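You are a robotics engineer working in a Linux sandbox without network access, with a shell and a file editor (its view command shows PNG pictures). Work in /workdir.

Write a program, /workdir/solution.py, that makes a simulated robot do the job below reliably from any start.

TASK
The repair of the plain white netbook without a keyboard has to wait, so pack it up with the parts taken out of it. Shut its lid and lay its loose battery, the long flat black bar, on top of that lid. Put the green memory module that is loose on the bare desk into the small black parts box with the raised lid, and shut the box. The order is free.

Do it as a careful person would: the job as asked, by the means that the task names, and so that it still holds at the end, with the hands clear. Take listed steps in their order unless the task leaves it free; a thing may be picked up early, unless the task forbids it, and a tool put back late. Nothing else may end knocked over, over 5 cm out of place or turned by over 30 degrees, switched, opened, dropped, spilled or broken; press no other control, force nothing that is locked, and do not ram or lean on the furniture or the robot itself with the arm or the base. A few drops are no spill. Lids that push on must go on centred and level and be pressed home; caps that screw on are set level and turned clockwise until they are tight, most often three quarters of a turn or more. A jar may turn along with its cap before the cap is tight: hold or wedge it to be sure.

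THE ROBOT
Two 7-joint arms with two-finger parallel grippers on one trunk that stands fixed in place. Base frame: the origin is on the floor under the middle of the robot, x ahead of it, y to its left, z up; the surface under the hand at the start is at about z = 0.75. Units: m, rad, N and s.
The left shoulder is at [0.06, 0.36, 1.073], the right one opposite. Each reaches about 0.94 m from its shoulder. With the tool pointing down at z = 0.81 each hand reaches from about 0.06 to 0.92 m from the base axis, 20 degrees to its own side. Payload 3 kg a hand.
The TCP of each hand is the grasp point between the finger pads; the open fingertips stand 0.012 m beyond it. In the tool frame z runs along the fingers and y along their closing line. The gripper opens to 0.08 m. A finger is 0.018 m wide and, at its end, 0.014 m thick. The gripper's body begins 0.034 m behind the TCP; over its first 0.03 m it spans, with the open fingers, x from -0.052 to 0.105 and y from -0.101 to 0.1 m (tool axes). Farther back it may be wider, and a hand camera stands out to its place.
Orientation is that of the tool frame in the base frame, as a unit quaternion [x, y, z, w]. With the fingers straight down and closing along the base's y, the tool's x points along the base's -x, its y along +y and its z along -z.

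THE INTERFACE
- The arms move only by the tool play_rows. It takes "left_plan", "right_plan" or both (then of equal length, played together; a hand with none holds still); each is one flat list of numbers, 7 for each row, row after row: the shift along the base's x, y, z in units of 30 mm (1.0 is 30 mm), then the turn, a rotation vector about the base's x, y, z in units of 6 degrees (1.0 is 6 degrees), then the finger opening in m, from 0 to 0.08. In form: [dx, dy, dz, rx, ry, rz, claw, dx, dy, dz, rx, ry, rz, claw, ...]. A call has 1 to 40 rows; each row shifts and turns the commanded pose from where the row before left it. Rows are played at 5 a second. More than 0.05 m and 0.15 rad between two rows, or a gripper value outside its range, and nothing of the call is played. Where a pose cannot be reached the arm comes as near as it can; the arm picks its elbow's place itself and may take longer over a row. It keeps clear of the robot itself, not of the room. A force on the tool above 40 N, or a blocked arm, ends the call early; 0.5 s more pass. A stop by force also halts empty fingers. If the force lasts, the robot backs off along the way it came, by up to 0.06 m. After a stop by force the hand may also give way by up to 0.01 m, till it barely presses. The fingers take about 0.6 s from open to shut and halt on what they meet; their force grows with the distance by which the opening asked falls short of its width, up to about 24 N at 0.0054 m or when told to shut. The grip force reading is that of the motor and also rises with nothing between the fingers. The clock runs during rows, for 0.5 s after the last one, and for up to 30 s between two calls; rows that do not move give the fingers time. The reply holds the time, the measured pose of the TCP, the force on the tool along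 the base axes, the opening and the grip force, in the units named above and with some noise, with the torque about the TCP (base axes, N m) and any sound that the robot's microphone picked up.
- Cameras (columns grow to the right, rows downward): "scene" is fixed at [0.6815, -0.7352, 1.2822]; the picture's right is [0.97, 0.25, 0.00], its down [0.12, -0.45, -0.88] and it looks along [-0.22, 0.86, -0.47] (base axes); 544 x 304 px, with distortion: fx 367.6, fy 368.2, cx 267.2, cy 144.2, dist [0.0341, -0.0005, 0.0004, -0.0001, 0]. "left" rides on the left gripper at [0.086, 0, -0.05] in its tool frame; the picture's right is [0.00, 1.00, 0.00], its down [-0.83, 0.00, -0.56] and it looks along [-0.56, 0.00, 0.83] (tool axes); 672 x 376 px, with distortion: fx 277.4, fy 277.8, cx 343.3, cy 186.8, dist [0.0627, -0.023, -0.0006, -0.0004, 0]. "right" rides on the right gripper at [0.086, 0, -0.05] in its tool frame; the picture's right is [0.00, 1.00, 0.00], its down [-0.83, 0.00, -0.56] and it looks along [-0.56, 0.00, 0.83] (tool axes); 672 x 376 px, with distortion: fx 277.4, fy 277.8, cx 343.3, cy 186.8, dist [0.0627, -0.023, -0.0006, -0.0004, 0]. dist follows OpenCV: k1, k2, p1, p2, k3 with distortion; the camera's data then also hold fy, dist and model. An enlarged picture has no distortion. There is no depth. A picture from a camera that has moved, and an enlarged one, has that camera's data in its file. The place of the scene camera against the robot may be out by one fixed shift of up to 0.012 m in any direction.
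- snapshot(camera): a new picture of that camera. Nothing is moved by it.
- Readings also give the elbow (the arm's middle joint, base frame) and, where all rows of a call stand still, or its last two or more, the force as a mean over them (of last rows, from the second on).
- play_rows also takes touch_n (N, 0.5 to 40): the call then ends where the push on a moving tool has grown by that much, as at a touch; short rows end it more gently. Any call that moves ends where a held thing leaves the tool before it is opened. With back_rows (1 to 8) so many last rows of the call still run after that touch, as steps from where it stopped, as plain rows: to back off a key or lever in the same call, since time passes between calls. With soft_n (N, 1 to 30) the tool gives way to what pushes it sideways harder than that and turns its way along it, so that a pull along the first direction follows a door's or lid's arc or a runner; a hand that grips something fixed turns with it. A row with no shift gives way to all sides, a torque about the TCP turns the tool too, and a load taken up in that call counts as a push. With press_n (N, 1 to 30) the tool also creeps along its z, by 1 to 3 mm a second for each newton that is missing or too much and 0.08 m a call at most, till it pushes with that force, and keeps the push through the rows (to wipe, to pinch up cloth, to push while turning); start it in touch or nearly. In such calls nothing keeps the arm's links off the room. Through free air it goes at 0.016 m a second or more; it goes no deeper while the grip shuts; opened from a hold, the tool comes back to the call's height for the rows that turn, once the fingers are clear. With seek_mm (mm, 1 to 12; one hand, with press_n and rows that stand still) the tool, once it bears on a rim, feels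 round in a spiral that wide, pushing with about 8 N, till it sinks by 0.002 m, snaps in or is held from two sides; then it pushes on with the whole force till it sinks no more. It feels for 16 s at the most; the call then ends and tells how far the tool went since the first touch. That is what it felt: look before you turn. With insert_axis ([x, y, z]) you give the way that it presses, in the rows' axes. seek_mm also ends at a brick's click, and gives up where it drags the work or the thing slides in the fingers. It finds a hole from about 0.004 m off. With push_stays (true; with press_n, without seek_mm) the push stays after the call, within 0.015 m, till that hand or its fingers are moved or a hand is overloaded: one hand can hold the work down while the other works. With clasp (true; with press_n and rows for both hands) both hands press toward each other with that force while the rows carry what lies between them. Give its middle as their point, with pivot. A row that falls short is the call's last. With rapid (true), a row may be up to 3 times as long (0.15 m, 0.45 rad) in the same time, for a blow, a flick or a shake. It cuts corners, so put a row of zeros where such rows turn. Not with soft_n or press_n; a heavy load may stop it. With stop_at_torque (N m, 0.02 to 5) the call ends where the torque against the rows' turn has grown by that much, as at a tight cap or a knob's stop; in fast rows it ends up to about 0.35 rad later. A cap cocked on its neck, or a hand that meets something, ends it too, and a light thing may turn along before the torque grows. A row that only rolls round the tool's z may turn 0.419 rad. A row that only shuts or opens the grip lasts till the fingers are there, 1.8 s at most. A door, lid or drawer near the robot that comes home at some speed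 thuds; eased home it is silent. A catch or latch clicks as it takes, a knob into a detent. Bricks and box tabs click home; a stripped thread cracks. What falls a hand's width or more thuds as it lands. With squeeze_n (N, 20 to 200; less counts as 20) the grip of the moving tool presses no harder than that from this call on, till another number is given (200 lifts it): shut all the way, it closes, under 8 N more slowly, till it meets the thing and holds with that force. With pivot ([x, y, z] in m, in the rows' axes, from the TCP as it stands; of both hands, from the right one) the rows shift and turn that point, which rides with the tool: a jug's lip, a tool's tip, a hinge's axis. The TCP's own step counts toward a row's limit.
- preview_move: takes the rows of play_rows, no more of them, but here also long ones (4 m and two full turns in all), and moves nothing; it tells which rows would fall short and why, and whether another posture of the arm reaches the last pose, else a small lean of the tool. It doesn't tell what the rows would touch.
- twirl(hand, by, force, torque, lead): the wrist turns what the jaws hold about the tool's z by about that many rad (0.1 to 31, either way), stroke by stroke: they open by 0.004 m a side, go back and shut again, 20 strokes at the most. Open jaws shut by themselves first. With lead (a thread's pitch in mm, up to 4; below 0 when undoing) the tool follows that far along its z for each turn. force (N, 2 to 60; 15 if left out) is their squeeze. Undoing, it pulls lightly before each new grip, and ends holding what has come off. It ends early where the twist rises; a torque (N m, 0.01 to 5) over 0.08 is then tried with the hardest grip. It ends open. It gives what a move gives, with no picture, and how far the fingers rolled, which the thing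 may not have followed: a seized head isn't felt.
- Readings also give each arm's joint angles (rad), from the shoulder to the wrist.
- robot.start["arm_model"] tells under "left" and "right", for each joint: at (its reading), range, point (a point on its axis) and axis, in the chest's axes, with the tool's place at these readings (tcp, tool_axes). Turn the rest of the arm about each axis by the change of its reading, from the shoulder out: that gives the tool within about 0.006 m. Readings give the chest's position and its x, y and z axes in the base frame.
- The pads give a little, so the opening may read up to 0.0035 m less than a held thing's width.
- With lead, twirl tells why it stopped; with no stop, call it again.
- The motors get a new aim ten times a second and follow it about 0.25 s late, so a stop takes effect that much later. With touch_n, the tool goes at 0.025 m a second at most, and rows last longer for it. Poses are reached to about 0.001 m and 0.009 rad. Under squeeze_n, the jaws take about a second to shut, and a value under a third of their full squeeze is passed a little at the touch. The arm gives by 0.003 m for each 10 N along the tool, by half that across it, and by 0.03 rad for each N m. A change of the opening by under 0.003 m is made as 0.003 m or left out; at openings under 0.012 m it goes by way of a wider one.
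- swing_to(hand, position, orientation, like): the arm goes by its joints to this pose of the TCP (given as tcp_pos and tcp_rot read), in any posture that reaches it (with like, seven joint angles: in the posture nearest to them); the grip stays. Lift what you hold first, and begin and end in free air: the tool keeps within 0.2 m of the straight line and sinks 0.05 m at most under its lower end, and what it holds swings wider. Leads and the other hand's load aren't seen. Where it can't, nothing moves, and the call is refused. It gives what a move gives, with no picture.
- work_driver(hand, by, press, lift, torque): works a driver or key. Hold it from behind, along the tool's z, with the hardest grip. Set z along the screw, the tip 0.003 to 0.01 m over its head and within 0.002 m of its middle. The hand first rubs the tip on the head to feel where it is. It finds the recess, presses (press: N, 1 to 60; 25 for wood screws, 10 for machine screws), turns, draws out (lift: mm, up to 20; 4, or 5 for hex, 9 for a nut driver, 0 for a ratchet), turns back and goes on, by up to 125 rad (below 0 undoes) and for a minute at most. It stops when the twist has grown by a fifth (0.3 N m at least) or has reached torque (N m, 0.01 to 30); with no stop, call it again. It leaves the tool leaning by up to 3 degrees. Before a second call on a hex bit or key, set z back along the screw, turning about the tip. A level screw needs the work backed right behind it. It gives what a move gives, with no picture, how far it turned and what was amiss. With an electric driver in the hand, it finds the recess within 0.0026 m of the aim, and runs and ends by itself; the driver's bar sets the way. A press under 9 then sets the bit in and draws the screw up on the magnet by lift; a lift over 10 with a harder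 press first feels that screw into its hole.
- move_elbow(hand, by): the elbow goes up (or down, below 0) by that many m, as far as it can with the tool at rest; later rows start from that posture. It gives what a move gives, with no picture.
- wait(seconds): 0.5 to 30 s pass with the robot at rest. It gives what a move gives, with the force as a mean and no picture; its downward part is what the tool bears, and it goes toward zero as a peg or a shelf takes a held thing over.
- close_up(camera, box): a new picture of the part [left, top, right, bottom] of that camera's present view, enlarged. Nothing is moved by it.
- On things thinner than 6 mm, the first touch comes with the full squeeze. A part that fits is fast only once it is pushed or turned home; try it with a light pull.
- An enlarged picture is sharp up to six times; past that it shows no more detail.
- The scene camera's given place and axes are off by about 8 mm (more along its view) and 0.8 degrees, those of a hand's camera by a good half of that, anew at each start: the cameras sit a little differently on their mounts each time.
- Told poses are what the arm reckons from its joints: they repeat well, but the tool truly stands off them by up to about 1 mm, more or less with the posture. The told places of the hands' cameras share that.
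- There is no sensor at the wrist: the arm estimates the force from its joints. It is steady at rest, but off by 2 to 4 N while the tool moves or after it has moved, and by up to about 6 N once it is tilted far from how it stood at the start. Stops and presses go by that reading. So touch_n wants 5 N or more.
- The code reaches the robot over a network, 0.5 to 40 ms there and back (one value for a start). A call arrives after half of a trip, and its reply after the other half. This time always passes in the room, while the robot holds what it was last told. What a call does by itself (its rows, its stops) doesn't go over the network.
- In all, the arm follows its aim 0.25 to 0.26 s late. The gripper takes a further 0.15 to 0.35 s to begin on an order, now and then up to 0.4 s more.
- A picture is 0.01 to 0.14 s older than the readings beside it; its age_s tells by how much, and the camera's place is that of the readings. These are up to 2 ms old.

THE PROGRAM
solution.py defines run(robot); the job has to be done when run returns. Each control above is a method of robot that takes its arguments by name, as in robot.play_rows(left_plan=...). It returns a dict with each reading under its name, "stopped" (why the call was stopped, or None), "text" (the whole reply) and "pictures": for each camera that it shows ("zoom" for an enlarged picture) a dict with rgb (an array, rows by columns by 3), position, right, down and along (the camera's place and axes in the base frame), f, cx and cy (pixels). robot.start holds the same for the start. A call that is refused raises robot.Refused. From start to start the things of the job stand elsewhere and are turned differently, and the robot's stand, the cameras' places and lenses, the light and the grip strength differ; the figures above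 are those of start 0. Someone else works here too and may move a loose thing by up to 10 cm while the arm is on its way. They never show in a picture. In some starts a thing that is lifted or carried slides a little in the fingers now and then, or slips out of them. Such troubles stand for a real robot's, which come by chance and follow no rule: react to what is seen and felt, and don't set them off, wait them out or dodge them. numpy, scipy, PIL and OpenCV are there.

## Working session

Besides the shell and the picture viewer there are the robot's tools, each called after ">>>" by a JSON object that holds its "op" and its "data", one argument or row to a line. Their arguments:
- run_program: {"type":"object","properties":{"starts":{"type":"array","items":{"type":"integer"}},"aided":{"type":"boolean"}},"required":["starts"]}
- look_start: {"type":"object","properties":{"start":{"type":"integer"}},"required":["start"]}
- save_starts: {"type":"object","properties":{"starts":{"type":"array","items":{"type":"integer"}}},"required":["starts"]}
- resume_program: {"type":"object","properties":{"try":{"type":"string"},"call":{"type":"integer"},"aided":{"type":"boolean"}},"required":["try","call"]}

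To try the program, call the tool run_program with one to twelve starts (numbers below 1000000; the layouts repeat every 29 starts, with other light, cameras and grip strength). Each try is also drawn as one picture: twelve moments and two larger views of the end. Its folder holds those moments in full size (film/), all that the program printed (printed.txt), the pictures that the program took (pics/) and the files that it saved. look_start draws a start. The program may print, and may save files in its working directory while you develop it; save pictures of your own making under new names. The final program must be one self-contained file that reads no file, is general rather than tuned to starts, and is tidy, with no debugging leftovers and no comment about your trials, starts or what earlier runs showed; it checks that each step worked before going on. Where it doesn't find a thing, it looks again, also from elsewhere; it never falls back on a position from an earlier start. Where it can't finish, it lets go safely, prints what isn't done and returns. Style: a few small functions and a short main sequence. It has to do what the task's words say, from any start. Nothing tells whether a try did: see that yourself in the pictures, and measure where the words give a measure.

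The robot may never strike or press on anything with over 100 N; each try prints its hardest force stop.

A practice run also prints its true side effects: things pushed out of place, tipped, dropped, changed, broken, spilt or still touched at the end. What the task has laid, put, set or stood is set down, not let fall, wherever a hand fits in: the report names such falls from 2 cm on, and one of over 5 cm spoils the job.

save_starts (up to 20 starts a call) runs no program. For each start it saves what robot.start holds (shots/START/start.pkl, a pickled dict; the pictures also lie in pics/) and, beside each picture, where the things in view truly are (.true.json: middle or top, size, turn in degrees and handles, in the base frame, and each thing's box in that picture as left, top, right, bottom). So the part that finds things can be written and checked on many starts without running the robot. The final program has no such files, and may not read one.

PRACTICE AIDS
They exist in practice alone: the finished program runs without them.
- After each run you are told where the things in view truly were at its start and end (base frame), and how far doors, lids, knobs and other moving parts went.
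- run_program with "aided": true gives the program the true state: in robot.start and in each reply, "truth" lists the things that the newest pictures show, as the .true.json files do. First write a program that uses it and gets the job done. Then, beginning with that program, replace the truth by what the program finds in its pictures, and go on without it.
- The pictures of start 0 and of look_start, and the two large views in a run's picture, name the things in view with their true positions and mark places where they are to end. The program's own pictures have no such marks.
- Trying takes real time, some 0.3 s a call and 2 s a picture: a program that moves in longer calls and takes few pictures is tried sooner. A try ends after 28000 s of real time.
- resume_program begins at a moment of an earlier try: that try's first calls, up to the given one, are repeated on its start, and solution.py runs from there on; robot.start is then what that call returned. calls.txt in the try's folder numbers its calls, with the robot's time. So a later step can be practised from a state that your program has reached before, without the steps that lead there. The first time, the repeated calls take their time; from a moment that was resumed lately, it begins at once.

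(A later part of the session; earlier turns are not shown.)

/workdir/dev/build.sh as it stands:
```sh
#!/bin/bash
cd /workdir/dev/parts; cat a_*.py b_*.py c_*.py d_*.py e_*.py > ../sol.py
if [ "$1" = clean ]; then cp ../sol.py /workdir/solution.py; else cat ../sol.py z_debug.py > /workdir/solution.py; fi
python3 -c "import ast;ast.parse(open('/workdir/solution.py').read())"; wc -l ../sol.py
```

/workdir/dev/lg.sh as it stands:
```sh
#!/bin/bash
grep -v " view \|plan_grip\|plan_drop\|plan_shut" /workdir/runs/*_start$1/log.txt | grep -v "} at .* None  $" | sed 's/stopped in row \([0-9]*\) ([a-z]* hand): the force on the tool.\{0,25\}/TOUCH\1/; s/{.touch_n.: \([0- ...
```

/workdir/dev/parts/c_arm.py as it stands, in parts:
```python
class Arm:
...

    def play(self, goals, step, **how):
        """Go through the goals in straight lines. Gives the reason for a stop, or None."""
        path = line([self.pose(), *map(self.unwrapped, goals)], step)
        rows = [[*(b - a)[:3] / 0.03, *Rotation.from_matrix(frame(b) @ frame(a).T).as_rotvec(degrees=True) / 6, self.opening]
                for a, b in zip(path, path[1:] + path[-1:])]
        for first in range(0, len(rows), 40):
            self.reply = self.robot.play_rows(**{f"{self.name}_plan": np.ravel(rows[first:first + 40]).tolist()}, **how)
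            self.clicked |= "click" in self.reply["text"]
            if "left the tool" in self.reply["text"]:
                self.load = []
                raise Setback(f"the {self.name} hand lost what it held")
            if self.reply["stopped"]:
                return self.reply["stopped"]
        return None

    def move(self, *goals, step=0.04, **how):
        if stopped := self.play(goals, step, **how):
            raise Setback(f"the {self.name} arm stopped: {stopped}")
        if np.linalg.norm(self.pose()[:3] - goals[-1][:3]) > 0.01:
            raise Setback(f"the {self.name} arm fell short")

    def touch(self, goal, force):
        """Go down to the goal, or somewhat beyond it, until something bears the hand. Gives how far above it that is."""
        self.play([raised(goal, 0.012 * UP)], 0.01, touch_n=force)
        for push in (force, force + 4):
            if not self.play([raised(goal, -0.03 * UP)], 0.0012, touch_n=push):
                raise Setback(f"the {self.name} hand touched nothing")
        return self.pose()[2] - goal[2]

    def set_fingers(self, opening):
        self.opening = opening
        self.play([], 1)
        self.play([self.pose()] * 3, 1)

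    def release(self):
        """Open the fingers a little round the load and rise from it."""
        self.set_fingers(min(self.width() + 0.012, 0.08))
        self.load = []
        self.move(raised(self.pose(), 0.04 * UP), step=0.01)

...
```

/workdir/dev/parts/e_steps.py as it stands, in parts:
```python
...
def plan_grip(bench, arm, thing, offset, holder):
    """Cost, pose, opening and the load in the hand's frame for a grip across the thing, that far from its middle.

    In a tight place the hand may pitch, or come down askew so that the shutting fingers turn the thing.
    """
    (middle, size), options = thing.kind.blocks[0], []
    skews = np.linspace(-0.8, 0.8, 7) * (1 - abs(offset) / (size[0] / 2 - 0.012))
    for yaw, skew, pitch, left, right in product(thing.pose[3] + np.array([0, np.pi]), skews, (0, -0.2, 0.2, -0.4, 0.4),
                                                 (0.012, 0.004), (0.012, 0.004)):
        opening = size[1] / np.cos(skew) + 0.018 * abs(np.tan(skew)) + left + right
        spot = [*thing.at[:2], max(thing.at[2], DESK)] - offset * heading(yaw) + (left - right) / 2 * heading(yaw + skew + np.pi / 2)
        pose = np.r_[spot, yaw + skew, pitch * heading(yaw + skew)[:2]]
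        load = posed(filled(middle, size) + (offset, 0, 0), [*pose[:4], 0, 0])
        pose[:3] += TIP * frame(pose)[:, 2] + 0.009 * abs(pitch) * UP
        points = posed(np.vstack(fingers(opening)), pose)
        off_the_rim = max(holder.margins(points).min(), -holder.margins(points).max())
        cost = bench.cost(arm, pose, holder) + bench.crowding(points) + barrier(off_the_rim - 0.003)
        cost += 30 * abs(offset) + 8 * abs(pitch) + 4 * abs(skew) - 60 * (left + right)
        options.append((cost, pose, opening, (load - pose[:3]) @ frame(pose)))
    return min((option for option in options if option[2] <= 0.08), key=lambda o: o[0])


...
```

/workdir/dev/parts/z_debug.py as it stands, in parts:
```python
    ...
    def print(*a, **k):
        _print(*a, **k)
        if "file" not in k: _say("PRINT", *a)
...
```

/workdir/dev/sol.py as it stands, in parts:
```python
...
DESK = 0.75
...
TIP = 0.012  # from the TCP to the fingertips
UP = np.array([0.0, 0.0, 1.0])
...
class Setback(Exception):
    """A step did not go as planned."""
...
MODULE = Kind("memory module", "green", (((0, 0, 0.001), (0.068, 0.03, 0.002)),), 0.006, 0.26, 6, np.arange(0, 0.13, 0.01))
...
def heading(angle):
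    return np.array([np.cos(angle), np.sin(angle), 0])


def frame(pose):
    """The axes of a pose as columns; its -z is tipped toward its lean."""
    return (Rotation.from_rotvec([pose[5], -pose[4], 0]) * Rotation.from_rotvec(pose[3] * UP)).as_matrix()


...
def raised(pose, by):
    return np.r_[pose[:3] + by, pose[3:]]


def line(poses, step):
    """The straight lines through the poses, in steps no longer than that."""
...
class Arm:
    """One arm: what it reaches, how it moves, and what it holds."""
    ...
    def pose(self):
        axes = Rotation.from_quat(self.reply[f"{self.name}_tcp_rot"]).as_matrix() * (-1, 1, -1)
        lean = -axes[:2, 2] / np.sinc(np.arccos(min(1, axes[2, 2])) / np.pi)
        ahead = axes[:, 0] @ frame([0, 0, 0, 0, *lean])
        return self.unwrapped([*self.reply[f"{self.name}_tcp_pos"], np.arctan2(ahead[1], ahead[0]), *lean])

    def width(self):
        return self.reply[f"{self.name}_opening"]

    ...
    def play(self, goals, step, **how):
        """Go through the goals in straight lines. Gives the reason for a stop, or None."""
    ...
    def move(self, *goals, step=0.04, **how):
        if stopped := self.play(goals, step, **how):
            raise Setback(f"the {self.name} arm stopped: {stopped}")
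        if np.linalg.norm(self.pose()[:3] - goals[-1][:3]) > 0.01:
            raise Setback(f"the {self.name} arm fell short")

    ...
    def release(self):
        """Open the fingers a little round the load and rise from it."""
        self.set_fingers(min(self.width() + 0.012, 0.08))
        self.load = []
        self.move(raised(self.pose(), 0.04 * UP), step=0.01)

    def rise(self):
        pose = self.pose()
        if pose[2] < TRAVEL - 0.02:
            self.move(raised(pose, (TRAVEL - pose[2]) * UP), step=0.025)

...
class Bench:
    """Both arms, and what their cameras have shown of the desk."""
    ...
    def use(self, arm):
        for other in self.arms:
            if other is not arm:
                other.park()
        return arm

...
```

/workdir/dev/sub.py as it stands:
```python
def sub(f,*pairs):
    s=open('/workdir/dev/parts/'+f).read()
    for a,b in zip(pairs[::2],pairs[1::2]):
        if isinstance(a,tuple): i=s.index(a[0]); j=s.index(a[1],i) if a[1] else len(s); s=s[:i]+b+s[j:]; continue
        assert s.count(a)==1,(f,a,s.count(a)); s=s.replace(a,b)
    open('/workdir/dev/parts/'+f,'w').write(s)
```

>>> {"op": "resume_program", "data": {
  "try": "024_start596",
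  "call": 180,
  "aided": true
}}

```text
start 596: the program ran to its end; ended at 576 s after 21 calls; force stops 0; side effects: open netbook memory is still touched; spare screw3 is still touched; picture: runs/025_start596/film.png
truly, at the start (base frame, m): plain netbook lid middle [0.448, 0.272, 0.843], turned to 134.3 degrees (shut 0.0, open 115.0); netbook battery middle [0.55, -0.225, 0.759], turned 0.0 degrees; plain netbook middle [0.32, 0.202, 0.761], turned -61.0 degrees; memory module middle [0.34, -0.15, 0.752], turned -90.0 degrees; parts box middle [0.782, 0.006, 0.765], turned -2.0 degrees; parts box lid middle [0.785, 0.077, 0.834], turned to 105.0 degrees (shut 0.0, open 105.0); cross bit middle [0.58, -0.265, 0.758], turned -90.0 degrees; volume dial middle [0.678, 0.322, 0.869], turned to 60.0 degrees (shut 0.0, open 240.0); disc lid middle [0.689, 0.232, 0.865], turned to -0.0 degrees (shut 0.0, open 80.0); stickered netbook lid middle [0.498, -0.032, 0.782], turned to -0.0 degrees (shut 0.0, open 115.0); screw tin middle [0.393, -0.286, 0.764], turned -90.0 degrees; precision screwdriver middle [0.58, -0.334, 0.761], turned -90.0 degrees; stickered netbook top cover middle [0.493, -0.033, 0.765], turned -80.0 degrees; mode switch middle [0.705, 0.329, 0.866], slid to 0.0 (shut 0.0, open 0.018); plain netbook power button middle [0.428, 0.139, 0.776], slid to -0.0 (shut 0.0, open 0.001); tuning dial middle [0.678, 0.142, 0.869], turned to 60.0 degrees (shut 0.0, open 240.0)
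truly, at the end (base frame, m): plain netbook lid middle [0.318, 0.2, 0.783], turned to -0.0 degrees (shut 0.0, open 115.0); netbook battery middle [0.315, 0.2, 0.797], turned -41.0 degrees; plain netbook middle [0.319, 0.2, 0.761], turned -62.0 degrees; memory module middle [0.79, -0.001, 0.759], turned -91.0 degrees; parts box middle [0.783, 0.006, 0.765], turned -2.0 degrees; parts box lid middle [0.786, 0.077, 0.834], turned to 105.0 degrees (shut 0.0, open 105.0); wire loop middle [0.688, -0.158, 0.752], turned -90.0 degrees; play button middle [0.706, 0.144, 0.863], slid to -0.0 (shut 0.0, open 0.002); tuning dial middle [0.678, 0.142, 0.869], turned to 60.0 degrees (shut 0.0, open 240.0); carrying handle middle [0.754, 0.232, 0.85], turned to -0.0 degrees (shut 0.0, open 90.0); cd radio middle [0.682, 0.232, 0.806], turned -90.0 degrees; disc lid middle [0.689, 0.232, 0.865], turned to -0.0 degrees (shut 0.0, open 80.0); stickered netbook lid middle [0.498, -0.032, 0.782], turned to -0.0 degrees (shut 0.0, open 115.0); stickered netbook middle [0.505, -0.031, 0.762], turned -80.0 degrees; stickered netbook top cover middle [0.493, -0.033, 0.765], turned -80.0 degrees; bench power supply middle [0.755, -0.362, 0.792], turned -91.0 degrees
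truly, parts that move: plain netbook lid turns from 0 (shut) to 115 (open) degrees: 134.3 at the start, -0 to 134.3 on the way, -0 at the end; parts box lid turns from 0 (shut) to 105 (open) degrees: 105 at the start, 105 to 105 on the way, 105 at the end; volume dial turns from 0 (shut) to 240 (open) degrees: 60 at the start, 60 to 60 on the way, 60 at the end; disc lid turns from 0 (shut) to 80 (open) degrees: -0 at the start, -0 to -0 on the way, -0 at the end; stickered netbook lid turns from 0 (shut) to 115 (open) degrees: -0 at the start, -0 to -0 on the way, -0 at the end; mode switch slides from 0 (shut) to 18 (open) mm: 0 at the start, 0 to 0 on the way, 0 at the end; plain netbook power button slides from 0 (shut) to 1 (open) mm: -0 at the start, -0 to -0 on the way, -0 at the end; tuning dial turns from 0 (shut) to 240 (open) degrees: 60 at the start, 60 to 60 on the way, 60 at the end
0.0, 0.759], 'size': [0.068, 0.03, 0.003], 'yaw': -91.0, 'tilt': 0, 'foot_top_z': [0.757, 0.76]}, {'name': 'parts box', 'centre': [0.783, 0.006, 0.765], 'size': [0.136, 0.11, 0.03], 'yaw': -2.0, 'tilt': 0, 'foot_top_z': [0.75, 0.78]}, {'name': 'parts box lid', 'centre': [0.786, 0.077, 0.834], 'handles': [[0.786, 0.092, 0.89]], 'moves': 'turns', 'axis': [-1.0, 0.04, 0.0], 'pivot': [0.785, 0.061, 0.781], 'now': 105.0, 'shut_open': [0.0, 105.0]}]
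t: 571.0
left_tcp_pos: [0.3799, 0.5199, 1.1004]
left_tcp_rot: [-0.001, 1.0, -0.001, 0.001]
left_force: [0.3, 0.6, 0.1]
left_mean force: [0.31, 0.66, 0.11]
left_torque: [0.04, -0.01, 0.05]
left_opening: 0.0797
left_gripper_force: 0.0
left_joint angles: [-0.12, -0.651, -0.302, 2.58, -0.192, 1.196, -0.
0.02 [ 0.7902 -0.0231  0.7737  1.5466  0.0081  0.2011] 0.0298 [-0.6, -1.7, 1.3] [{'name': 'memory module', 'centre': [0.79, -0.001, 0.759], 'size': [0.068, 0.03, 0.003], 'yaw': -91.0, 'tilt': 0, 'foot_top_z': [0.757, 0.76]}, {'name': 'parts box', 'centre': [0.783, 0.006, 0.765], 'size': [0.136, 0.11, 0.03], 'yaw': -2.0, 'tilt': 0, 'foot_top_z': [0.75, 0.78]}, {'name': 'parts box lid', 'centre': [0.786, 0.077, 0.834], 'handles': [[0.786, 0.092, 0.89]], 'moves': 'turns', 'axis': [-1.0, 0.04, 0.0], 'pivot': [0.785, 0.061, 0.781], 'now': 105.0, 'shut_open': [0.0, 105.0]}]
t: 573.6
left_tcp_pos: [0.38, 0.5198, 1.1004]
left_tcp_rot: [-0.001, 1.0, -0.001, 0.001]
left_force: [0.3, 0.7, 0.1]
left_mean force: [0.3, 0.65, 0.1]
left_torque: [0.03, -0.01, 0.06]
left_opening: 0.0797
left_gripper_force: 0.0
left_joint angles: [-0.12, -0.651, -0.3, 2.58, -0.192, 1.196, -0.29]
le
0.0 [ 0.7902 -0.0231  0.7737  1.5466  0.0081  0.2011] 0.0298 [-0.6, -1.8, 1.2] [{'name': 'memory module', 'centre': [0.79, -0.001, 0.759], 'size': [0.068, 0.03, 0.003], 'yaw': -91.0, 'tilt': 0, 'foot_top_z': [0.757, 0.76]}, {'name': 'parts box', 'centre': [0.783, 0.006, 0.765], 'size': [0.136, 0.11, 0.03], 'yaw': -2.0, 'tilt': 0, 'foot_top_z': [0.75, 0.78]}, {'name': 'parts box lid', 'centre': [0.786, 0.077, 0.834], 'handles': [[0.786, 0.092, 0.89]], 'moves': 'turns', 'axis': [-1.0, 0.04, 0.0], 'pivot': [0.785, 0.061, 0.781], 'now': 105.0, 'shut_open': [0.0, 105.0]}]
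t: 575.7
left_tcp_pos: [0.38, 0.5198, 1.1004]
left_tcp_rot: [-0.001, 1.0, -0.001, 0.001]
left_force: [0.3, 0.7, 0.1]
left_mean force: [0.33, 0.66, 0.07]
left_torque: [0.03, -0.01, 0.05]
left_opening: 0.0797
left_gripper_force: 0.1
left_joint angles: [-0.12, -0.651, -0.3, 2.58, -0.192, 1.196, -0.29]
```

```bash
cd /workdir/dev; cat > probe.py <<'E'


def run(robot):
    arm = Arm(robot, "right")
    def show(tag):
        r = robot.snapshot(camera="right")
        t = [(x["name"], x["centre"], x.get("tilt")) for x in (r.get("truth") or []) if "module" in x["name"] or x["name"] == "parts box"]
        print(tag, np.round(arm.pose(), 4), arm.width(), arm.reply["right_force"], t, "thud" in arm.reply["text"])
    arm.opening = 0.0471
    arm.move(raised(arm.pose(), 0.0004 * UP))
    arm.opening = 0
    arm.play([], 1); show("shut")
    arm.play([arm.pose()] * 3, 1); show("shut")
    arm.release(); show("released")
    arm.rise(); show("up")
E
cat sol.py probe.py > ../solution.py
```

```text
(no output)
```

>>> {"op": "resume_program", "data": {
  "try": "024_start596",
  "call": 180,
  "aided": true
}}

```text
start 596: the program ran to its end; ended at 570 s after 11 calls; force stops 0; side effects: memory module was let fall 4 cm into its place; picture: runs/026_start596/film.png
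truly, at the start (base frame, m): plain netbook lid middle [0.448, 0.272, 0.843], turned to 134.3 degrees (shut 0.0, open 115.0); netbook battery middle [0.55, -0.225, 0.759], turned 0.0 degrees; plain netbook middle [0.32, 0.202, 0.761], turned -61.0 degrees; memory module middle [0.34, -0.15, 0.752], turned -90.0 degrees; parts box middle [0.782, 0.006, 0.765], turned -2.0 degrees; parts box lid middle [0.785, 0.077, 0.834], turned to 105.0 degrees (shut 0.0, open 105.0); cross bit middle [0.58, -0.265, 0.758], turned -90.0 degrees; volume dial middle [0.678, 0.322, 0.869], turned to 60.0 degrees (shut 0.0, open 240.0); disc lid middle [0.689, 0.232, 0.865], turned to -0.0 degrees (shut 0.0, open 80.0); stickered netbook lid middle [0.498, -0.032, 0.782], turned to -0.0 degrees (shut 0.0, open 115.0); screw tin middle [0.393, -0.286, 0.764], turned -90.0 degrees; precision screwdriver middle [0.58, -0.334, 0.761], turned -90.0 degrees; stickered netbook top cover middle [0.493, -0.033, 0.765], turned -80.0 degrees; mode switch middle [0.705, 0.329, 0.866], slid to 0.0 (shut 0.0, open 0.018); plain netbook power button middle [0.428, 0.139, 0.776], slid to -0.0 (shut 0.0, open 0.001); tuning dial middle [0.678, 0.142, 0.869], turned to 60.0 degrees (shut 0.0, open 240.0)
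truly, at the end (base frame, m): plain netbook lid middle [0.318, 0.2, 0.783], turned to -0.0 degrees (shut 0.0, open 115.0); netbook battery middle [0.315, 0.2, 0.797], turned -41.0 degrees; plain netbook middle [0.319, 0.2, 0.761], turned -62.0 degrees; parts box middle [0.779, 0.008, 0.765], turned -4.0 degrees; parts box lid middle [0.784, 0.079, 0.834], turned to 105.0 degrees (shut 0.0, open 105.0); case screw middle [0.801, -0.038, 0.759], turned 50.0 degrees; case screw middle [0.812, -0.035, 0.759], turned 137.0 degrees; case screw middle [0.823, -0.019, 0.759], turned -166.0 degrees; play button middle [0.706, 0.144, 0.863], slid to -0.0 (shut 0.0, open 0.002); tuning dial middle [0.678, 0.142, 0.869], turned to 60.0 degrees (shut 0.0, open 240.0); carrying handle middle [0.754, 0.232, 0.85], turned to -0.0 degrees (shut 0.0, open 90.0); disc lid middle [0.689, 0.232, 0.865], turned to -0.0 degrees (shut 0.0, open 80.0); cd radio middle [0.682, 0.232, 0.806], turned -90.0 degrees; stickered netbook lid middle [0.498, -0.032, 0.782], turned to -0.0 degrees (shut 0.0, open 115.0); stickered netbook top cover middle [0.493, -0.033, 0.765], turned -80.0 degrees; stickered netbook middle [0.505, -0.031, 0.762], turned -80.0 degrees
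truly, parts that move: plain netbook lid turns from 0 (shut) to 115 (open) degrees: 134.3 at the start, -0 to 134.3 on the way, -0 at the end; parts box lid turns from 0 (shut) to 105 (open) degrees: 105 at the start, 105 to 105 on the way, 105 at the end; volume dial turns from 0 (shut) to 240 (open) degrees: 60 at the start, 60 to 60 on the way, 60 at the end; disc lid turns from 0 (shut) to 80 (open) degrees: -0 at the start, -0 to -0 on the way, -0 at the end; stickered netbook lid turns from 0 (shut) to 115 (open) degrees: -0 at the start, -0 to -0 on the way, -0 at the end; mode switch slides from 0 (shut) to 18 (open) mm: 0 at the start, 0 to 0 on the way, 0 at the end; plain netbook power button slides from 0 (shut) to 1 (open) mm: -0 at the start, -0 to -0 on the way, -0 at the end; tuning dial turns from 0 (shut) to 240 (open) degrees: 60 at the start, 60 to 60 on the way, 60 at the end
shut [ 0.7902 -0.0232  0.7724  1.5466  0.0067  0.1997] 0.0 [-1.3, -1.8, -1.1] [('memory module', [0.791, 0.002, 0.752], 0), ('parts box', [0.779, 0.008, 0.765], 0)] False
shut [ 0.7903 -0.0232  0.7727  1.5466  0.0067  0.1997] 0.0 [-1.2, -1.7, -1.2] [('memory module', [0.791, 0.002, 0.752], 0), ('parts box', [0.779, 0.008, 0.765], 0)] False
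released [ 7.9040e-01 -2.3400e-02  8.1210e-01  1.5452e+00  1.1000e-03  1.9960e-01] 0.0121 [-0.2, -1.1, -1.7] [('memory module', [0.791, 0.002, 0.752], 0), ('parts box', [0.779, 0.008, 0.765], 0)] False
up [ 0.7897 -0.0228  0.9601  1.5466  0.0024  0.2011] 0.0121 [-1.9, -2.5, -0.8] [('memory module', [0.791, 0.002, 0.752], 0), ('parts box', [0.779, 0.008, 0.765], 0)] False
```

```bash
cd /workdir/dev; cat > e.py <<'E'
from sub import sub
sub('c_arm.py',('    def play(self, goals','    def move(self'),'''    def send(self, rows, **how):
        """Play the rows. Gives the reason for a stop, or None."""
        for first in range(0, len(rows), 40):
            self.reply = self.robot.play_rows(**{f"{self.name}_plan": np.ravel(rows[first:first + 40]).tolist()}, **how)
            self.clicked |= "click" in self.reply["text"]
            if "left the tool" in self.reply["text"]:
                self.load = []
                raise Setback(f"the {self.name} hand lost what it held")
            if self.reply["stopped"]:
                return self.reply["stopped"]
        return None

    def play(self, goals, step, **how):
        """Go through the goals in straight lines. Gives the reason for a stop, or None."""
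        path = line([self.pose(), *map(self.unwrapped, goals)], step)
        return self.send([[*(b - a)[:3] / 0.03, *Rotation.from_matrix(frame(b) @ frame(a).T).as_rotvec(degrees=True) / 6,
                           self.opening] for a, b in zip(path, path[1:] + path[-1:])], **how)

''',('    def set_fingers','    def release'),'''    def set_fingers(self, opening):
        """Work the fingers gently, in small steps."""
        steps = np.linspace(self.width(), opening, int(abs(opening - self.width()) / 0.004) + 1)[1:]
        self.opening = opening
        self.send([[0] * 6 + [step] for step in [*steps, *3 * [opening]]])

''')
E
cat sub.py; python3 e.py; ./build.sh; sed -n '/def send/,/def release/p' sol.py | tail -32; cat > probe.py <<'E'


def run(robot):
    arm = Arm(robot, "right")
    def show(tag):
        r = robot.snapshot(camera="right")
        t = [(x["name"], x["centre"], x.get("tilt")) for x in (r.get("truth") or []) if "module" in x["name"] or x["name"] == "parts box"]
        print(tag, arm.reply["t"], np.round(arm.pose(), 4), arm.width(), arm.reply["right_force"], arm.reply["right_gripper_force"], t, arm.reply["stopped"])
    arm.opening = 0.0471
    arm.move(raised(arm.pose(), 0.0004 * UP)); show("before")
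    arm.set_fingers(0); show("shut")
    arm.move(raised(arm.pose(), 0.02 * UP), step=0.01); show("lifted")
    arm.touch(raised(arm.pose(), -0.02 * UP), 6)
    arm.release(); show("released")
    arm.rise(); show("up")
E
cat sol.py probe.py > ../solution.py
```

```text
def sub(f,*pairs):
    s=open('/workdir/dev/parts/'+f).read()
    for a,b in zip(pairs[::2],pairs[1::2]):
        if isinstance(a,tuple): i=s.index(a[0]); j=s.index(a[1],i) if a[1] else len(s); s=s[:i]+b+s[j:]; continue
        assert s.count(a)==1,(f,a,s.count(a)); s=s.replace(a,b)
    open('/workdir/dev/parts/'+f,'w').write(s)
686 ../sol.py
                raise Setback(f"the {self.name} hand lost what it held")
            if self.reply["stopped"]:
                return self.reply["stopped"]
        return None

    def play(self, goals, step, **how):
        """Go through the goals in straight lines. Gives the reason for a stop, or None."""
        path = line([self.pose(), *map(self.unwrapped, goals)], step)
        return self.send([[*(b - a)[:3] / 0.03, *Rotation.from_matrix(frame(b) @ frame(a).T).as_rotvec(degrees=True) / 6,
                           self.opening] for a, b in zip(path, path[1:] + path[-1:])], **how)

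    def move(self, *goals, step=0.04, **how):
        if stopped := self.play(goals, step, **how):
            raise Setback(f"the {self.name} arm stopped: {stopped}")
        if np.linalg.norm(self.pose()[:3] - goals[-1][:3]) > 0.01:
            raise Setback(f"the {self.name} arm fell short")

    def touch(self, goal, force):
        """Go down to the goal, or somewhat beyond it, until something bears the hand. Gives how far above it that is."""
        self.play([raised(goal, 0.012 * UP)], 0.01, touch_n=force)
        for push in (force, force + 4):
            if not self.play([raised(goal, -0.03 * UP)], 0.0012, touch_n=push):
                raise Setback(f"the {self.name} hand touched nothing")
        return self.pose()[2] - goal[2]

    def set_fingers(self, opening):
        """Work the fingers gently, in small steps."""
        steps = np.linspace(self.width(), opening, int(abs(opening - self.width()) / 0.004) + 1)[1:]
        self.opening = opening
        self.send([[0] * 6 + [step] for step in [*steps, *3 * [opening]]])

    def release(self):
```

>>> {"op": "resume_program", "data": {
  "try": "024_start596",
  "call": 180,
  "aided": true
}}

```text
start 596: the program ran to its end; ended at 580 s after 14 calls; force stops 0; side effects: none; picture: runs/027_start596/film.png
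truly, at the start (base frame, m): plain netbook lid middle [0.448, 0.272, 0.843], turned to 134.3 degrees (shut 0.0, open 115.0); netbook battery middle [0.55, -0.225, 0.759], turned 0.0 degrees; plain netbook middle [0.32, 0.202, 0.761], turned -61.0 degrees; memory module middle [0.34, -0.15, 0.752], turned -90.0 degrees; parts box middle [0.782, 0.006, 0.765], turned -2.0 degrees; parts box lid middle [0.785, 0.077, 0.834], turned to 105.0 degrees (shut 0.0, open 105.0); cross bit middle [0.58, -0.265, 0.758], turned -90.0 degrees; volume dial middle [0.678, 0.322, 0.869], turned to 60.0 degrees (shut 0.0, open 240.0); disc lid middle [0.689, 0.232, 0.865], turned to -0.0 degrees (shut 0.0, open 80.0); stickered netbook lid middle [0.498, -0.032, 0.782], turned to -0.0 degrees (shut 0.0, open 115.0); screw tin middle [0.393, -0.286, 0.764], turned -90.0 degrees; precision screwdriver middle [0.58, -0.334, 0.761], turned -90.0 degrees; stickered netbook top cover middle [0.493, -0.033, 0.765], turned -80.0 degrees; mode switch middle [0.705, 0.329, 0.866], slid to 0.0 (shut 0.0, open 0.018); plain netbook power button middle [0.428, 0.139, 0.776], slid to -0.0 (shut 0.0, open 0.001); tuning dial middle [0.678, 0.142, 0.869], turned to 60.0 degrees (shut 0.0, open 240.0)
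truly, at the end (base frame, m): plain netbook lid middle [0.318, 0.2, 0.783], turned to -0.0 degrees (shut 0.0, open 115.0); netbook battery middle [0.315, 0.2, 0.797], turned -41.0 degrees; plain netbook middle [0.319, 0.2, 0.761], turned -62.0 degrees; memory module middle [0.791, -0.001, 0.759], turned -91.0 degrees; parts box middle [0.782, 0.007, 0.765], turned -3.0 degrees; parts box lid middle [0.785, 0.078, 0.834], turned to 105.0 degrees (shut 0.0, open 105.0); case screw middle [0.809, -0.033, 0.759], turned 76.0 degrees; case screw middle [0.817, -0.03, 0.759], turned 159.0 degrees; case screw middle [0.825, -0.019, 0.759], turned -166.0 degrees; play button middle [0.706, 0.144, 0.863], slid to -0.0 (shut 0.0, open 0.002); tuning dial middle [0.678, 0.142, 0.869], turned to 60.0 degrees (shut 0.0, open 240.0); carrying handle middle [0.754, 0.232, 0.85], turned to -0.0 degrees (shut 0.0, open 90.0); disc lid middle [0.689, 0.232, 0.865], turned to -0.0 degrees (shut 0.0, open 80.0); cd radio middle [0.682, 0.232, 0.806], turned -90.0 degrees; stickered netbook lid middle [0.498, -0.032, 0.782], turned to -0.0 degrees (shut 0.0, open 115.0); stickered netbook top cover middle [0.493, -0.033, 0.765], turned -80.0 degrees
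truly, parts that move: plain netbook lid turns from 0 (shut) to 115 (open) degrees: 134.3 at the start, -0 to 134.3 on the way, -0 at the end; parts box lid turns from 0 (shut) to 105 (open) degrees: 105 at the start, 105 to 105 on the way, 105 at the end; volume dial turns from 0 (shut) to 240 (open) degrees: 60 at the start, 60 to 60 on the way, 60 at the end; disc lid turns from 0 (shut) to 80 (open) degrees: -0 at the start, -0 to -0 on the way, -0 at the end; stickered netbook lid turns from 0 (shut) to 115 (open) degrees: -0 at the start, -0 to -0 on the way, -0 at the end; mode switch slides from 0 (shut) to 18 (open) mm: 0 at the start, 0 to 0 on the way, 0 at the end; plain netbook power button slides from 0 (shut) to 1 (open) mm: -0 at the start, -0 to -0 on the way, -0 at the end; tuning dial turns from 0 (shut) to 240 (open) degrees: 60 at the start, 60 to 60 on the way, 60 at the end
before 561.3 [ 0.7907 -0.0232  0.7738  1.5466  0.0081  0.1983] 0.0471 [-1.2, -2.8, 1.6] 0.2 [('memory module', [0.785, -0.001, 0.759], 0), ('parts box', [0.783, 0.006, 0.765], 0)] None
shut 565.8 [ 0.7903 -0.0231  0.7737  1.5466  0.0081  0.1983] 0.0298 [-0.9, -2.1, 2.4] 24.1 [('memory module', [0.791, -0.001, 0.759], 0), ('parts box', [0.782, 0.007, 0.765], 0)] None
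lifted 567.1 [ 0.7901 -0.0236  0.7926  1.5466  0.0067  0.1997] 0.0298 [-1.2, -3.0, -1.6] 23.5 [('memory module', [0.79, -0.001, 0.778], 0), ('parts box', [0.782, 0.007, 0.765], 0)] None
released 577.8 [ 0.7899 -0.0231  0.8137  1.5466  0.0067  0.1997] 0.0418 [-0.9, -2.6, -1.6] 0.0 [('memory module', [0.791, -0.001, 0.759], 0), ('parts box', [0.782, 0.007, 0.765], 0)] None
up 579.7 [ 0.7898 -0.0229  0.9599  1.5466  0.0067  0.1997] 0.0418 [-0.8, -2.3, -1.4] 0.0 [('memory module', [0.791, -0.001, 0.759], 0), ('parts box', [0.782, 0.007, 0.765], 0)] None
```

```bash
cd /workdir/dev; for s in 581 585 589 590 592; do echo == $s; ./lg.sh $s 140 | grep -A7 "SLIP\|PRINT" | grep -v "find netbook\|find box\|tn10" | head -12; done; sed -n '/^def run(robot)/,$p' ../runs/019_start0/solution.py | tail -42
```

```text
== 581
 253 PRINT Setback: a finger came down on something near the battery
 290 find battery 3 views r 0.13 -> 114 [ 0.527 -0.157 0.747 3.135 0.003 -0. 0. ]
 358 play left t 256.5 tn6 at [ 0.564 -0.161 0.77 -0.002 0. 0.002] F [0.7, -0.3, 0.5] open 0.0619 TOUCH6
 362 picked left offset -0.036 opening 0.062 pitch 0.00 skew 0.00
 371 play left t 271.6 tn6 at [ 0.337 0.219 0.809 -1.066 -0.017 -0.001] F [-0.2, 1.6, 1.5] open 0.0458 TOUCH7
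== 585
 222 PRINT Setback: a finger came down on something near the battery
 261 find battery 3 views r 0.13 -> 131 [ 0.525 -0.21 0.747 -0.01 0.002 -0. -0. ]
 323 play left t 258.2 tn6 at [ 0.56 -0.215 0.762 -0.006 0. 0. ] F [1.0, 0.5, 1.4] open 0.0619 TOUCH15
 326 picked left offset -0.036 opening 0.062 pitch 0.00 skew 0.00
 334 play left t 273.8 tn6 at [ 0.336 0.169 0.804 -1.068 0. 0.004] F [-0.3, 0.9, -0.1] open 0.0461 TOUCH9
== 589
 223 PRINT Setback: a finger came down on something near the battery
 265 find battery 3 views r 0.13 -> 131 [ 0.625 -0.213 0.738 -0.001 -0.001 0. -0. ]
 301 play right t 248.5 tn6 at [ 0.661 -0.217 0.762 -0.156 -0.002 0. ] F [-0.4, 0.8, 0.0] open 0.065 TOUCH14
 304 picked right offset -0.036 opening 0.065 pitch 0.00 skew -0.15
 314 play right t 265.6 tn6 at [ 0.402 0.233 0.805 2.071 0.007 -0.009] F [0.3, 1.8, -0.6] open 0.0459 TOUCH11
--
 487 play right t 389.6 {} at [ 0.441 -0.151 0.776 1.564 -0. -0.003] F [-0.1, 2.0, -0.1] open 0.0 SLIP 
 487 PRINT Setback: the right hand lost what it held
 529 find module 3 views r 0.13 -> 62 [ 0.443 -0.151 0.736 1.545 0. 0. 0. ]
 576 play right t 476.6 tn6 at [ 0.444 -0.171 0.762 1.548 -0. -0.003] F [-2.2, 0.6, 5.7] open 0.0538 TOUCH14
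 578 picked right offset 0.019 opening 0.054 pitch 0.00 skew 0.00
 586 play right t 492.0 tn6 at [ 0.831 -0.031 0.777 1.429 0.246 0.118] F [0.6, 1.8, 1.9] open 0.0297 TOUCH15
== 590
 419 play left t 330.4 {} at [ 0.815 -0.017 0.81 -0.662 0.285 -0.147] F [1.1, -1.3, -0.6] open 0.0049 SLIP 
 419 PRINT Setback: the left hand lost what it held
 468 find module 6 views r 0.13 -> 111 [ 0.823 -0.014 0.76 2.346 0.001 -0.002 0. ]
 527 play left t 406.8 tn6 at [ 0.806 -0.002 0.772 -0.795 0.151 -0.144] F [0.5, -1.3, 1.3] open 0.0461 TOUCH17
 533 picked left offset 0.019 opening 0.046 pitch 0.20 skew 0.00
 541 play left t 420.5 tn6 at [ 0.801 -0.01 0.774 -0.66 0.219 -0.058] F [0.1, 0.0, 1.2] open 0.0296 TOUCH12
== 592
 417 play right t 325.3 {} at [ 0.715 -0.056 0.805 0.102 0.057 0.025] F [-1.7, -3.0, -1.4] open 0.0 SLIP 
 417 PRINT Setback: the right hand lost what it held
 459 find module 6 views r 0.13 -> 47 [ 0.68 -0.078 0.745 3.465 0.001 -0.001 0. ]
 533 play right t 401.7 tn6 at [ 0.67 -0.08 0.763 0.321 0.001 -0.004] F [-0.6, -2.7, 1.5] open 0.0534 TOUCH13
 536 picked right offset 0.010 opening 0.054 pitch 0.00 skew 0.00
 543 play right t 415.4 tn6 at [ 0.767 -0.045 0.771 0.094 0.071 -0.017] F [-0.8, -1.9, -0.7] open 0.0298 TOUCH14
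def run(robot):
    bench = Bench(robot)
    jobs = ([("shut the netbook", shut, NETBOOK),
             ("lay the battery on its lid", stow, BATTERY, NETBOOK._replace(angles=(0,)), NETBOOK.top)],
            [("put the memory module into the box", stow, MODULE, BOX, BOX_FLOOR),
             ("shut the box", shut, BOX)])
    for steps in jobs:
        while steps and attempt(bench, *steps[0][1:]):
            steps.pop(0)
        for name, *_ in steps:
            print("Not done:", name)
    attempt(bench, lambda bench: bench.use(None))

def run(robot):
    np.set_printoptions(precision=4, suppress=True, linewidth=200)
    out = open("probe.txt", "w", buffering=1)
    bench = Bench(robot); arm = bench.use(bench.arms[1])
    def truth():
        r = robot.snapshot(camera="right")
        T = r["truth"]; T = T["things"] if isinstance(T, dict) else T
        for t in T:
            if t["name"] == "memory module": return np.array(t["centre"]), np.radians(t["yaw"])
        print(r["truth"], file=out)
    arm.move(np.array([0.34, -0.15, 0.9, 1.57, 0, 0]))
    def near(yaw): return 1.0 + (yaw - 1.0 + np.pi / 2) % np.pi - np.pi / 2
    for shift, turn, press, depth, opening, lean in (((-0.02, 0), 0, 0, 0.002, 0, 0), ((0.02, 0), 0, 0, 0.004, 0, 0), ((-0.02, 0), 0, 12, 0.001, 0, 0), ((0, -0.03), 0, 0, 0.003, 0.02, 0), ((0, 0.03), 0, 0, 0.003, 0, 0.3), ((0, -0.03), 0, 0, 0.003, 0, 0.3), ((0, 0.03), 0.5, 0, 0.003, 0, 0)):
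        at, yaw = truth(); pose = np.array([*at[:2], 0.766 + 0.008 * lean, 0.0, lean, 0])
        arm.opening = opening; arm.move(raised(pose, 0.04 * UP)); arm.set_fingers(opening); h = arm.touch(pose, 6)
        p0 = arm.pose(); rows = [[0, 0, -depth / 0.03 / 2, 0, 0, 0, opening]] * 2 + [[0, 0, 0, 0, 0, 0, opening]] * 3
        r = robot.play_rows(right_plan=np.ravel(rows).tolist()); f0 = r["right_force"]
        rows = [[shift[0] / 0.3, shift[1] / 0.3, 0, 0, 0, np.degrees(turn) / 60, opening]] * 10 + [[0, 0, 0, 0, 0, 0, opening]] * 2
        arm.reply = robot.play_rows(right_plan=np.ravel(rows).tolist(), **({"press_n": press} if press else {}))
        f = arm.reply["right_force"]; p = arm.pose(); st = arm.reply["stopped"]; arm.move(raised(arm.pose(), 0.05 * UP)); a, y = truth()
        print("drag", shift, turn, press, depth, opening, lean, "touch %.4f" % h, "F0", f0, "moved", a - at, "turned %.2f" % (y - yaw), "F", f, "hand", p - p0, st, file=out)
```

```bash
cd /workdir/dev; cat > probe.py <<'E'


def run(robot):
    np.set_printoptions(precision=4, suppress=True, linewidth=200)
    out = open("probe.txt", "w", buffering=1)
    bench = Bench(robot); arm = bench.use(bench.arms[1])
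    def truth():
        for t in robot.snapshot(camera="right")["truth"]:
            if t["name"] == "memory module": return np.array(t["centre"]), np.radians(t["yaw"]), t["tilt"]
    arm.move(np.array([0.34, -0.15, 0.9, 1.57, 0, 0]))
    size = MODULE.blocks[0][1]
    for skew, pitch, offset in ((0.27, 0, 0), (-0.53, 0, 0), (0.8, 0, 0), (-0.8, 0.2, 0), (0.53, 0.4, 0), (-0.8, -0.4, 0), (0.45, 0.2, 0.0097), (-0.45, -0.2, -0.0097), (0.45, 0, -0.0097), (0, 0.4, 0.019), (0, 0.4, -0.019)):
        at, yaw, _ = truth(); yaw = 1.3 + (yaw - 1.3 + np.pi / 2) % np.pi - np.pi / 2
        opening = min(0.08, size[1] / np.cos(skew) + 0.018 * abs(np.tan(skew)) + 0.016)
        pose = np.r_[[*at[:2], DESK] - offset * heading(yaw), yaw + skew, pitch * heading(yaw + skew)[:2]]
        pose[:3] += TIP * frame(pose)[:, 2] + 0.009 * abs(pitch) * UP
        try:
            arm.opening = opening; arm.move(raised(pose, 0.04 * UP)); h = arm.touch(pose, 6)
            arm.move(raised(arm.pose(), 0.0004 * UP)); arm.set_fingers(0); w = arm.width(); st = arm.reply["stopped"]
            arm.move(raised(arm.pose(), 0.02 * UP), step=0.01); a, y, tilt = truth()
            print(skew, pitch, offset, "touch %.4f" % h, "width", w, st, "lifted", a - at, "turned %.2f" % ((y - yaw + np.pi / 2) % np.pi - np.pi / 2), "tilt", tilt, file=out)
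            back = np.r_[[0.34, -0.15, DESK] - offset * heading(1.57), 1.57, pitch * heading(1.57)[:2]]
            back[:3] += TIP * frame(back)[:, 2] + 0.009 * abs(pitch) * UP
            arm.move(raised(back, 0.02 * UP)); arm.touch(back, 6); arm.release()
        except Setback as s:
            print(skew, pitch, offset, s, file=out); arm.move(raised(arm.pose(), 0.04 * UP))
E
cat sol.py probe.py > ../solution.py
```

```text
(no output)
```

>>> {"op": "run_program", "data": {
  "starts": [580],
  "aided": true
}}

```text
start 580: the program ran to its end; ended at 274 s after 168 calls; force stops 8, the hardest at 40 N; side effects: none; picture: runs/028_start580/film.png
truly, at the start (base frame, m): plain netbook lid middle [0.448, 0.272, 0.843], turned to 134.3 degrees (shut 0.0, open 115.0); netbook battery middle [0.55, -0.225, 0.759], turned 0.0 degrees; plain netbook middle [0.32, 0.202, 0.761], turned -61.0 degrees; memory module middle [0.34, -0.15, 0.752], turned -90.0 degrees; parts box middle [0.734, -0.015, 0.765], turned 65.0 degrees; parts box lid middle [0.674, 0.013, 0.835], turned to 100.0 degrees (shut 0.0, open 105.0); volume dial middle [0.678, 0.322, 0.869], turned to 60.0 degrees (shut 0.0, open 240.0); disc lid middle [0.689, 0.232, 0.865], turned to -0.0 degrees (shut 0.0, open 80.0); tuning dial middle [0.678, 0.142, 0.869], turned to 60.0 degrees (shut 0.0, open 240.0); mode switch middle [0.705, 0.329, 0.866], slid to 0.0 (shut 0.0, open 0.018); play button middle [0.706, 0.144, 0.863], slid to -0.0 (shut 0.0, open 0.002); plain netbook power button middle [0.428, 0.139, 0.776], slid to -0.0 (shut 0.0, open 0.001); stickered netbook lid middle [0.498, -0.032, 0.782], turned to -0.0 degrees (shut 0.0, open 115.0); cd radio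 middle [0.682, 0.232, 0.806], turned -90.0 degrees; carrying handle middle [0.754, 0.232, 0.85], turned to -0.0 degrees (shut 0.0, open 90.0); stickered netbook top cover middle [0.493, -0.033, 0.765], turned -80.0 degrees
truly, at the end (base frame, m): plain netbook lid middle [0.448, 0.272, 0.843], turned to 134.3 degrees (shut 0.0, open 115.0); netbook battery middle [0.55, -0.225, 0.759], turned 0.0 degrees; plain netbook middle [0.32, 0.202, 0.761], turned -61.0 degrees; memory module middle [0.34, -0.15, 0.752], turned -91.0 degrees; parts box middle [0.734, -0.015, 0.765], turned 65.0 degrees; parts box lid middle [0.674, 0.013, 0.835], turned to 100.0 degrees (shut 0.0, open 105.0); stickered netbook right touchpad button middle [0.409, -0.069, 0.775], slid to -0.0 (shut 0.0, open 0.001); screw tin middle [0.392, -0.287, 0.764], turned -92.0 degrees; stickered netbook top cover middle [0.493, -0.033, 0.765], turned -80.0 degrees; stickered netbook middle [0.505, -0.031, 0.762], turned -80.0 degrees; stickered netbook lid middle [0.498, -0.032, 0.782], turned to -0.0 degrees (shut 0.0, open 115.0); plain netbook power button middle [0.428, 0.139, 0.776], slid to -0.0 (shut 0.0, open 0.001); precision screwdriver middle [0.58, -0.334, 0.761], turned -90.0 degrees; plain netbook top cover middle [0.315, 0.199, 0.765], turned -61.0 degrees; wire loop middle [0.688, -0.158, 0.752], turned -90.0 degrees; volume dial middle [0.678, 0.322, 0.869], turned to 60.0 degrees (shut 0.0, open 240.0)
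truly, parts that move: plain netbook lid turns from 0 (shut) to 115 (open) degrees: 134.3 at the start, 134.3 to 134.3 on the way, 134.3 at the end; parts box lid turns from 0 (shut) to 105 (open) degrees: 100 at the start, 100 to 100 on the way, 100 at the end; volume dial turns from 0 (shut) to 240 (open) degrees: 60 at the start, 60 to 60 on the way, 60 at the end; disc lid turns from 0 (shut) to 80 (open) degrees: -0 at the start, -0 to -0 on the way, -0 at the end; tuning dial turns from 0 (shut) to 240 (open) degrees: 60 at the start, 60 to 60 on the way, 60 at the end; mode switch slides from 0 (shut) to 18 (open) mm: 0 at the start, 0 to 0 on the way, 0 at the end; play button slides from 0 (shut) to 2 (open) mm: -0 at the start, -0 to -0 on the way, -0 at the end; plain netbook power button slides from 0 (shut) to 1 (open) mm: -0 at the start, -0 to -0 on the way, -0 at the end
```

```bash
cd /workdir/dev; cat ../runs/028_start580/probe.txt; ./build.sh
```

```text
0.27 0 0 touch 0.0006 width 0.0297 None lifted [0.   0.   0.02] turned 0.26 tilt 0
-0.53 0 0 touch 0.0005 width 0.0297 None lifted [0.    0.001 0.02 ] turned -0.52 tilt 1
0.8 0 0 touch 0.0004 width 0.0297 None lifted [ 0.003 -0.003  0.021] turned 0.80 tilt 1
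-0.8 0.2 0 touch 0.0003 width 0.0409 stopped in row 9 (right hand): the force on the tool passed its limit at 40 N (the readings are from after the stop); the commanded pose is now the measured one lifted [-0.005  0.002  0.   ] turned -0.19 tilt 0
0.53 0.4 0 touch -0.0001 width 0.0297 None lifted [-0.003  0.005  0.02 ] turned 0.54 tilt 0
-0.8 -0.4 0 touch 0.0001 width 0.0322 stopped in row 11 (right hand): the force on the tool passed its limit at 40 N (the readings are from after the stop); the commanded pose is now the measured one lifted [ 0.005 -0.002  0.   ] turned -0.23 tilt 0
0.45 0.2 0.0097 touch 0.0004 width 0.0297 stopped in row 7 (right hand): the force on the tool passed its limit at 40 N (the readings are from after the stop); the commanded pose is now the measured one lifted [0.002 0.001 0.   ] turned 0.16 tilt 0
-0.45 -0.2 -0.0097 touch 0.0000 width 0.0325 stopped in row 7 (right hand): the force on the tool passed its limit at 40 N (the readings are from after the stop); the commanded pose is now the measured one lifted [0.001 0.    0.   ] turned -0.26 tilt 0
0.45 0 -0.0097 touch 0.0003 width 0.0297 None lifted [0.004 0.001 0.019] turned 0.45 tilt 0
0 0.4 0.019 touch 0.0004 width 0.0297 None lifted [0.001 0.001 0.019] turned 0.00 tilt 0
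0 0.4 -0.019 touch -0.0001 width 0.0297 None lifted [0.   0.   0.02] turned 0.00 tilt 0
686 ../sol.py
```

```bash
cd /workdir/dev; cat > e.py <<'E'
from sub import sub
sub('e_steps.py','''    In a tight place the hand may pitch, or come down askew so that the shutting fingers turn the thing.
''','''    In a tight place the hand may either pitch or come down askew, so that the shutting fingers turn the thing.
''',('    skews = np.linspace','        opening = size[1]'),'''    skews = np.linspace(-0.8, 0.8, 9) * (1 - abs(offset) / (size[0] / 2 - 0.012))
    slants = [(skew, 0) for skew in skews] + [(0, pitch) for pitch in (-0.45, -0.3, -0.15, 0.15, 0.3, 0.45)]
    for turn, (skew, pitch), left, right in product((0, np.pi), slants, (0.012, 0.004), (0.012, 0.004)):
        yaw = thing.pose[3] + turn
''','''    arm.set_fingers(0)
    if abs(arm.width()''','''    if arm.set_fingers(0) or abs(arm.width()''')
sub('c_arm.py','''small steps."""''','''small steps. Gives the reason for a stop, or None."""''','''        self.send([[0] * 6''','''        return self.send([[0] * 6''')
E
python3 e.py; ./build.sh; cat t16.py
```

```text
686 ../sol.py
# offline: how often can a module that slips on the way be picked up again
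from t13 import *
def truth_gap(P,h,s):
    Q=P-np.r_[s,0]
    def blk(c,size,yaw): return np.linalg.norm((abs((Q-c)@frame([0,0,0,np.radians(yaw),0,0]))-np.array(size)/2).clip(0),axis=1).min()
    g=min(blk((.502,-.031,.769),(.266,.2,.038),-80),blk((.755,-.362,.792),(.335,.135,.085),-91),blk((.68,-.195,.755),(.04,.04,.012),0),blk((.83,-.195,.755),(.04,.04,.012),0))
    r=np.hypot((Q[:,0]-.682)/.114,(Q[:,1]-.232)/.149); g=min(g,np.hypot(((r-1)*.13).clip(0),(Q[:,2]-.862).clip(0)).min())
    m,a,z=h.blocks[1]; g=min(g,np.linalg.norm((abs((P-m)@a)-z/2).clip(0),axis=1).min())
    mar=h.margins(P); g=min(g,np.hypot((abs(mar-.001)-.001).clip(0),(P[:,2]-.78).clip(0)).min())
    return g
FULL=np.vstack([filled((0,0,.06),(.062,.2,.05),.008),filled((-.026,0,.05),(.157,.045,.03),.008)])
def settle(xy,yaw,h,s):
    net=Thing(Kind('n','',(((0,0,0),(.266,.2,.038)),),0,0,0),[.502+s[0],-.031+s[1],DESK,np.radians(-80),0,0,0]); psu=Thing(Kind('n','',(((0,0,0),(.335,.135,.038)),),0,0,0),[.755+s[0],-.362+s[1],DESK,np.radians(-91),0,0,0])
    c=np.r_[xy,DESK][None]
    if net.margins(c)[0]>0.003: return np.r_[xy,.788]
    if psu.margins(c)[0]>0.003: return np.r_[xy,.835]
    inside=h.margins(c)[0]>0; pts=filled(0,(.068,.03,0),.006)@frame([0,0,0,yaw,0,0]).T
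    for r in np.arange(0,.06,.003):
        for a in np.random.permutation(16)*np.pi/8:
            P=pts+c+r*heading(a)
            if (h.margins(P).min()>.004 if inside else max(h.margins(P).max(),net.margins(P).max(),psu.margins(P).max())<-.002): return np.r_[xy+r*heading(a)[:2],DESK+.007*inside]
    return np.r_[xy,DESK]
np.random.seed(1); tot=[]
for n in range(int(sys.argv[1]),29,2):
    B=bench(n); s=np.array(SH.get(n,(0,0))); t,h=B.known['memory module'],B.known['parts box']
    c,arm,grip,op,load,drop=min(plan_transfers(B,t,h,BOX_FLOOR),key=lambda p:sum(p[0]))
    arm.pose=lambda: arm.unwrapped(grip); arm.width=lambda: .03; arm.load=[load]; P=[]; arm.move=lambda *g,**k: P.extend(g); B.carry(arm,drop)
    rows=[]
    for a,b in zip(P,P[1:]):
        d=b-a; k=int(max(np.linalg.norm(d[:3])/.045,(abs(d[3])+np.linalg.norm(d[4:]))/.14))+1; rows+=list(np.linspace(a,b,k+1)[1:])
    k=int((P[-1][2]-drop[2])/.005); rows+=[raised(drop,z*UP) for z in np.linspace(P[-1][2]-drop[2],0,k)]
    line=''; bad=0
    for p in rows:
        L=posed(load,p); fall=L[:,2].mean()-.757
        if L[:,0].mean()<.56+s[0]: continue
        yaw=p[3]+np.random.randn()*.25; at=settle(L.mean(axis=0)[:2]+np.random.randn(2)*.012,yaw,h,s); m=Thing(MODULE,[*at,yaw,0,0,0])
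        if h.holds(m) and fall<.048: line+='_'; continue
        B.known['memory module']=m; B.map_heights(m,h)
        cost,pose,opening,_=min((plan_grip(B,a,m,o,h) for a in B.arms for o in np.array([0,-1,1,-2,2])*.0097),key=lambda g:g[0])
        g=min(truth_gap(posed(FULL,pose),h,s),truth_gap(posed(np.vstack(fingers(opening)),pose)+.003*UP,h,s))
        ok=g>.002; bad+=not ok; line+=('i' if ok else 'I') if h.holds(m) else ('o' if ok else 'O')
        tot.append((n,cost,g,h.holds(m),*at,yaw))
    print(f'{n:2d} rows {len(rows)} bad {bad} top {max(posed(load,p)[:,2].mean() for p in P)-DESK:.3f} via {np.degrees(np.arctan2(*(P[-4]-drop)[1::-1])):4.0f} {line}',flush=True)
np.save(f'mc{sys.argv[1]}.npy',np.array(tot,float))
```

```bash
cd /workdir/dev; cp sol.py sol_t16.py; (python3 t16.py 0 > mc0.txt 2>&1; python3 t16.py 1 > mc1.txt 2>&1) > /dev/null 2>&1 &
sleep 3; echo started
```

```text
started
```

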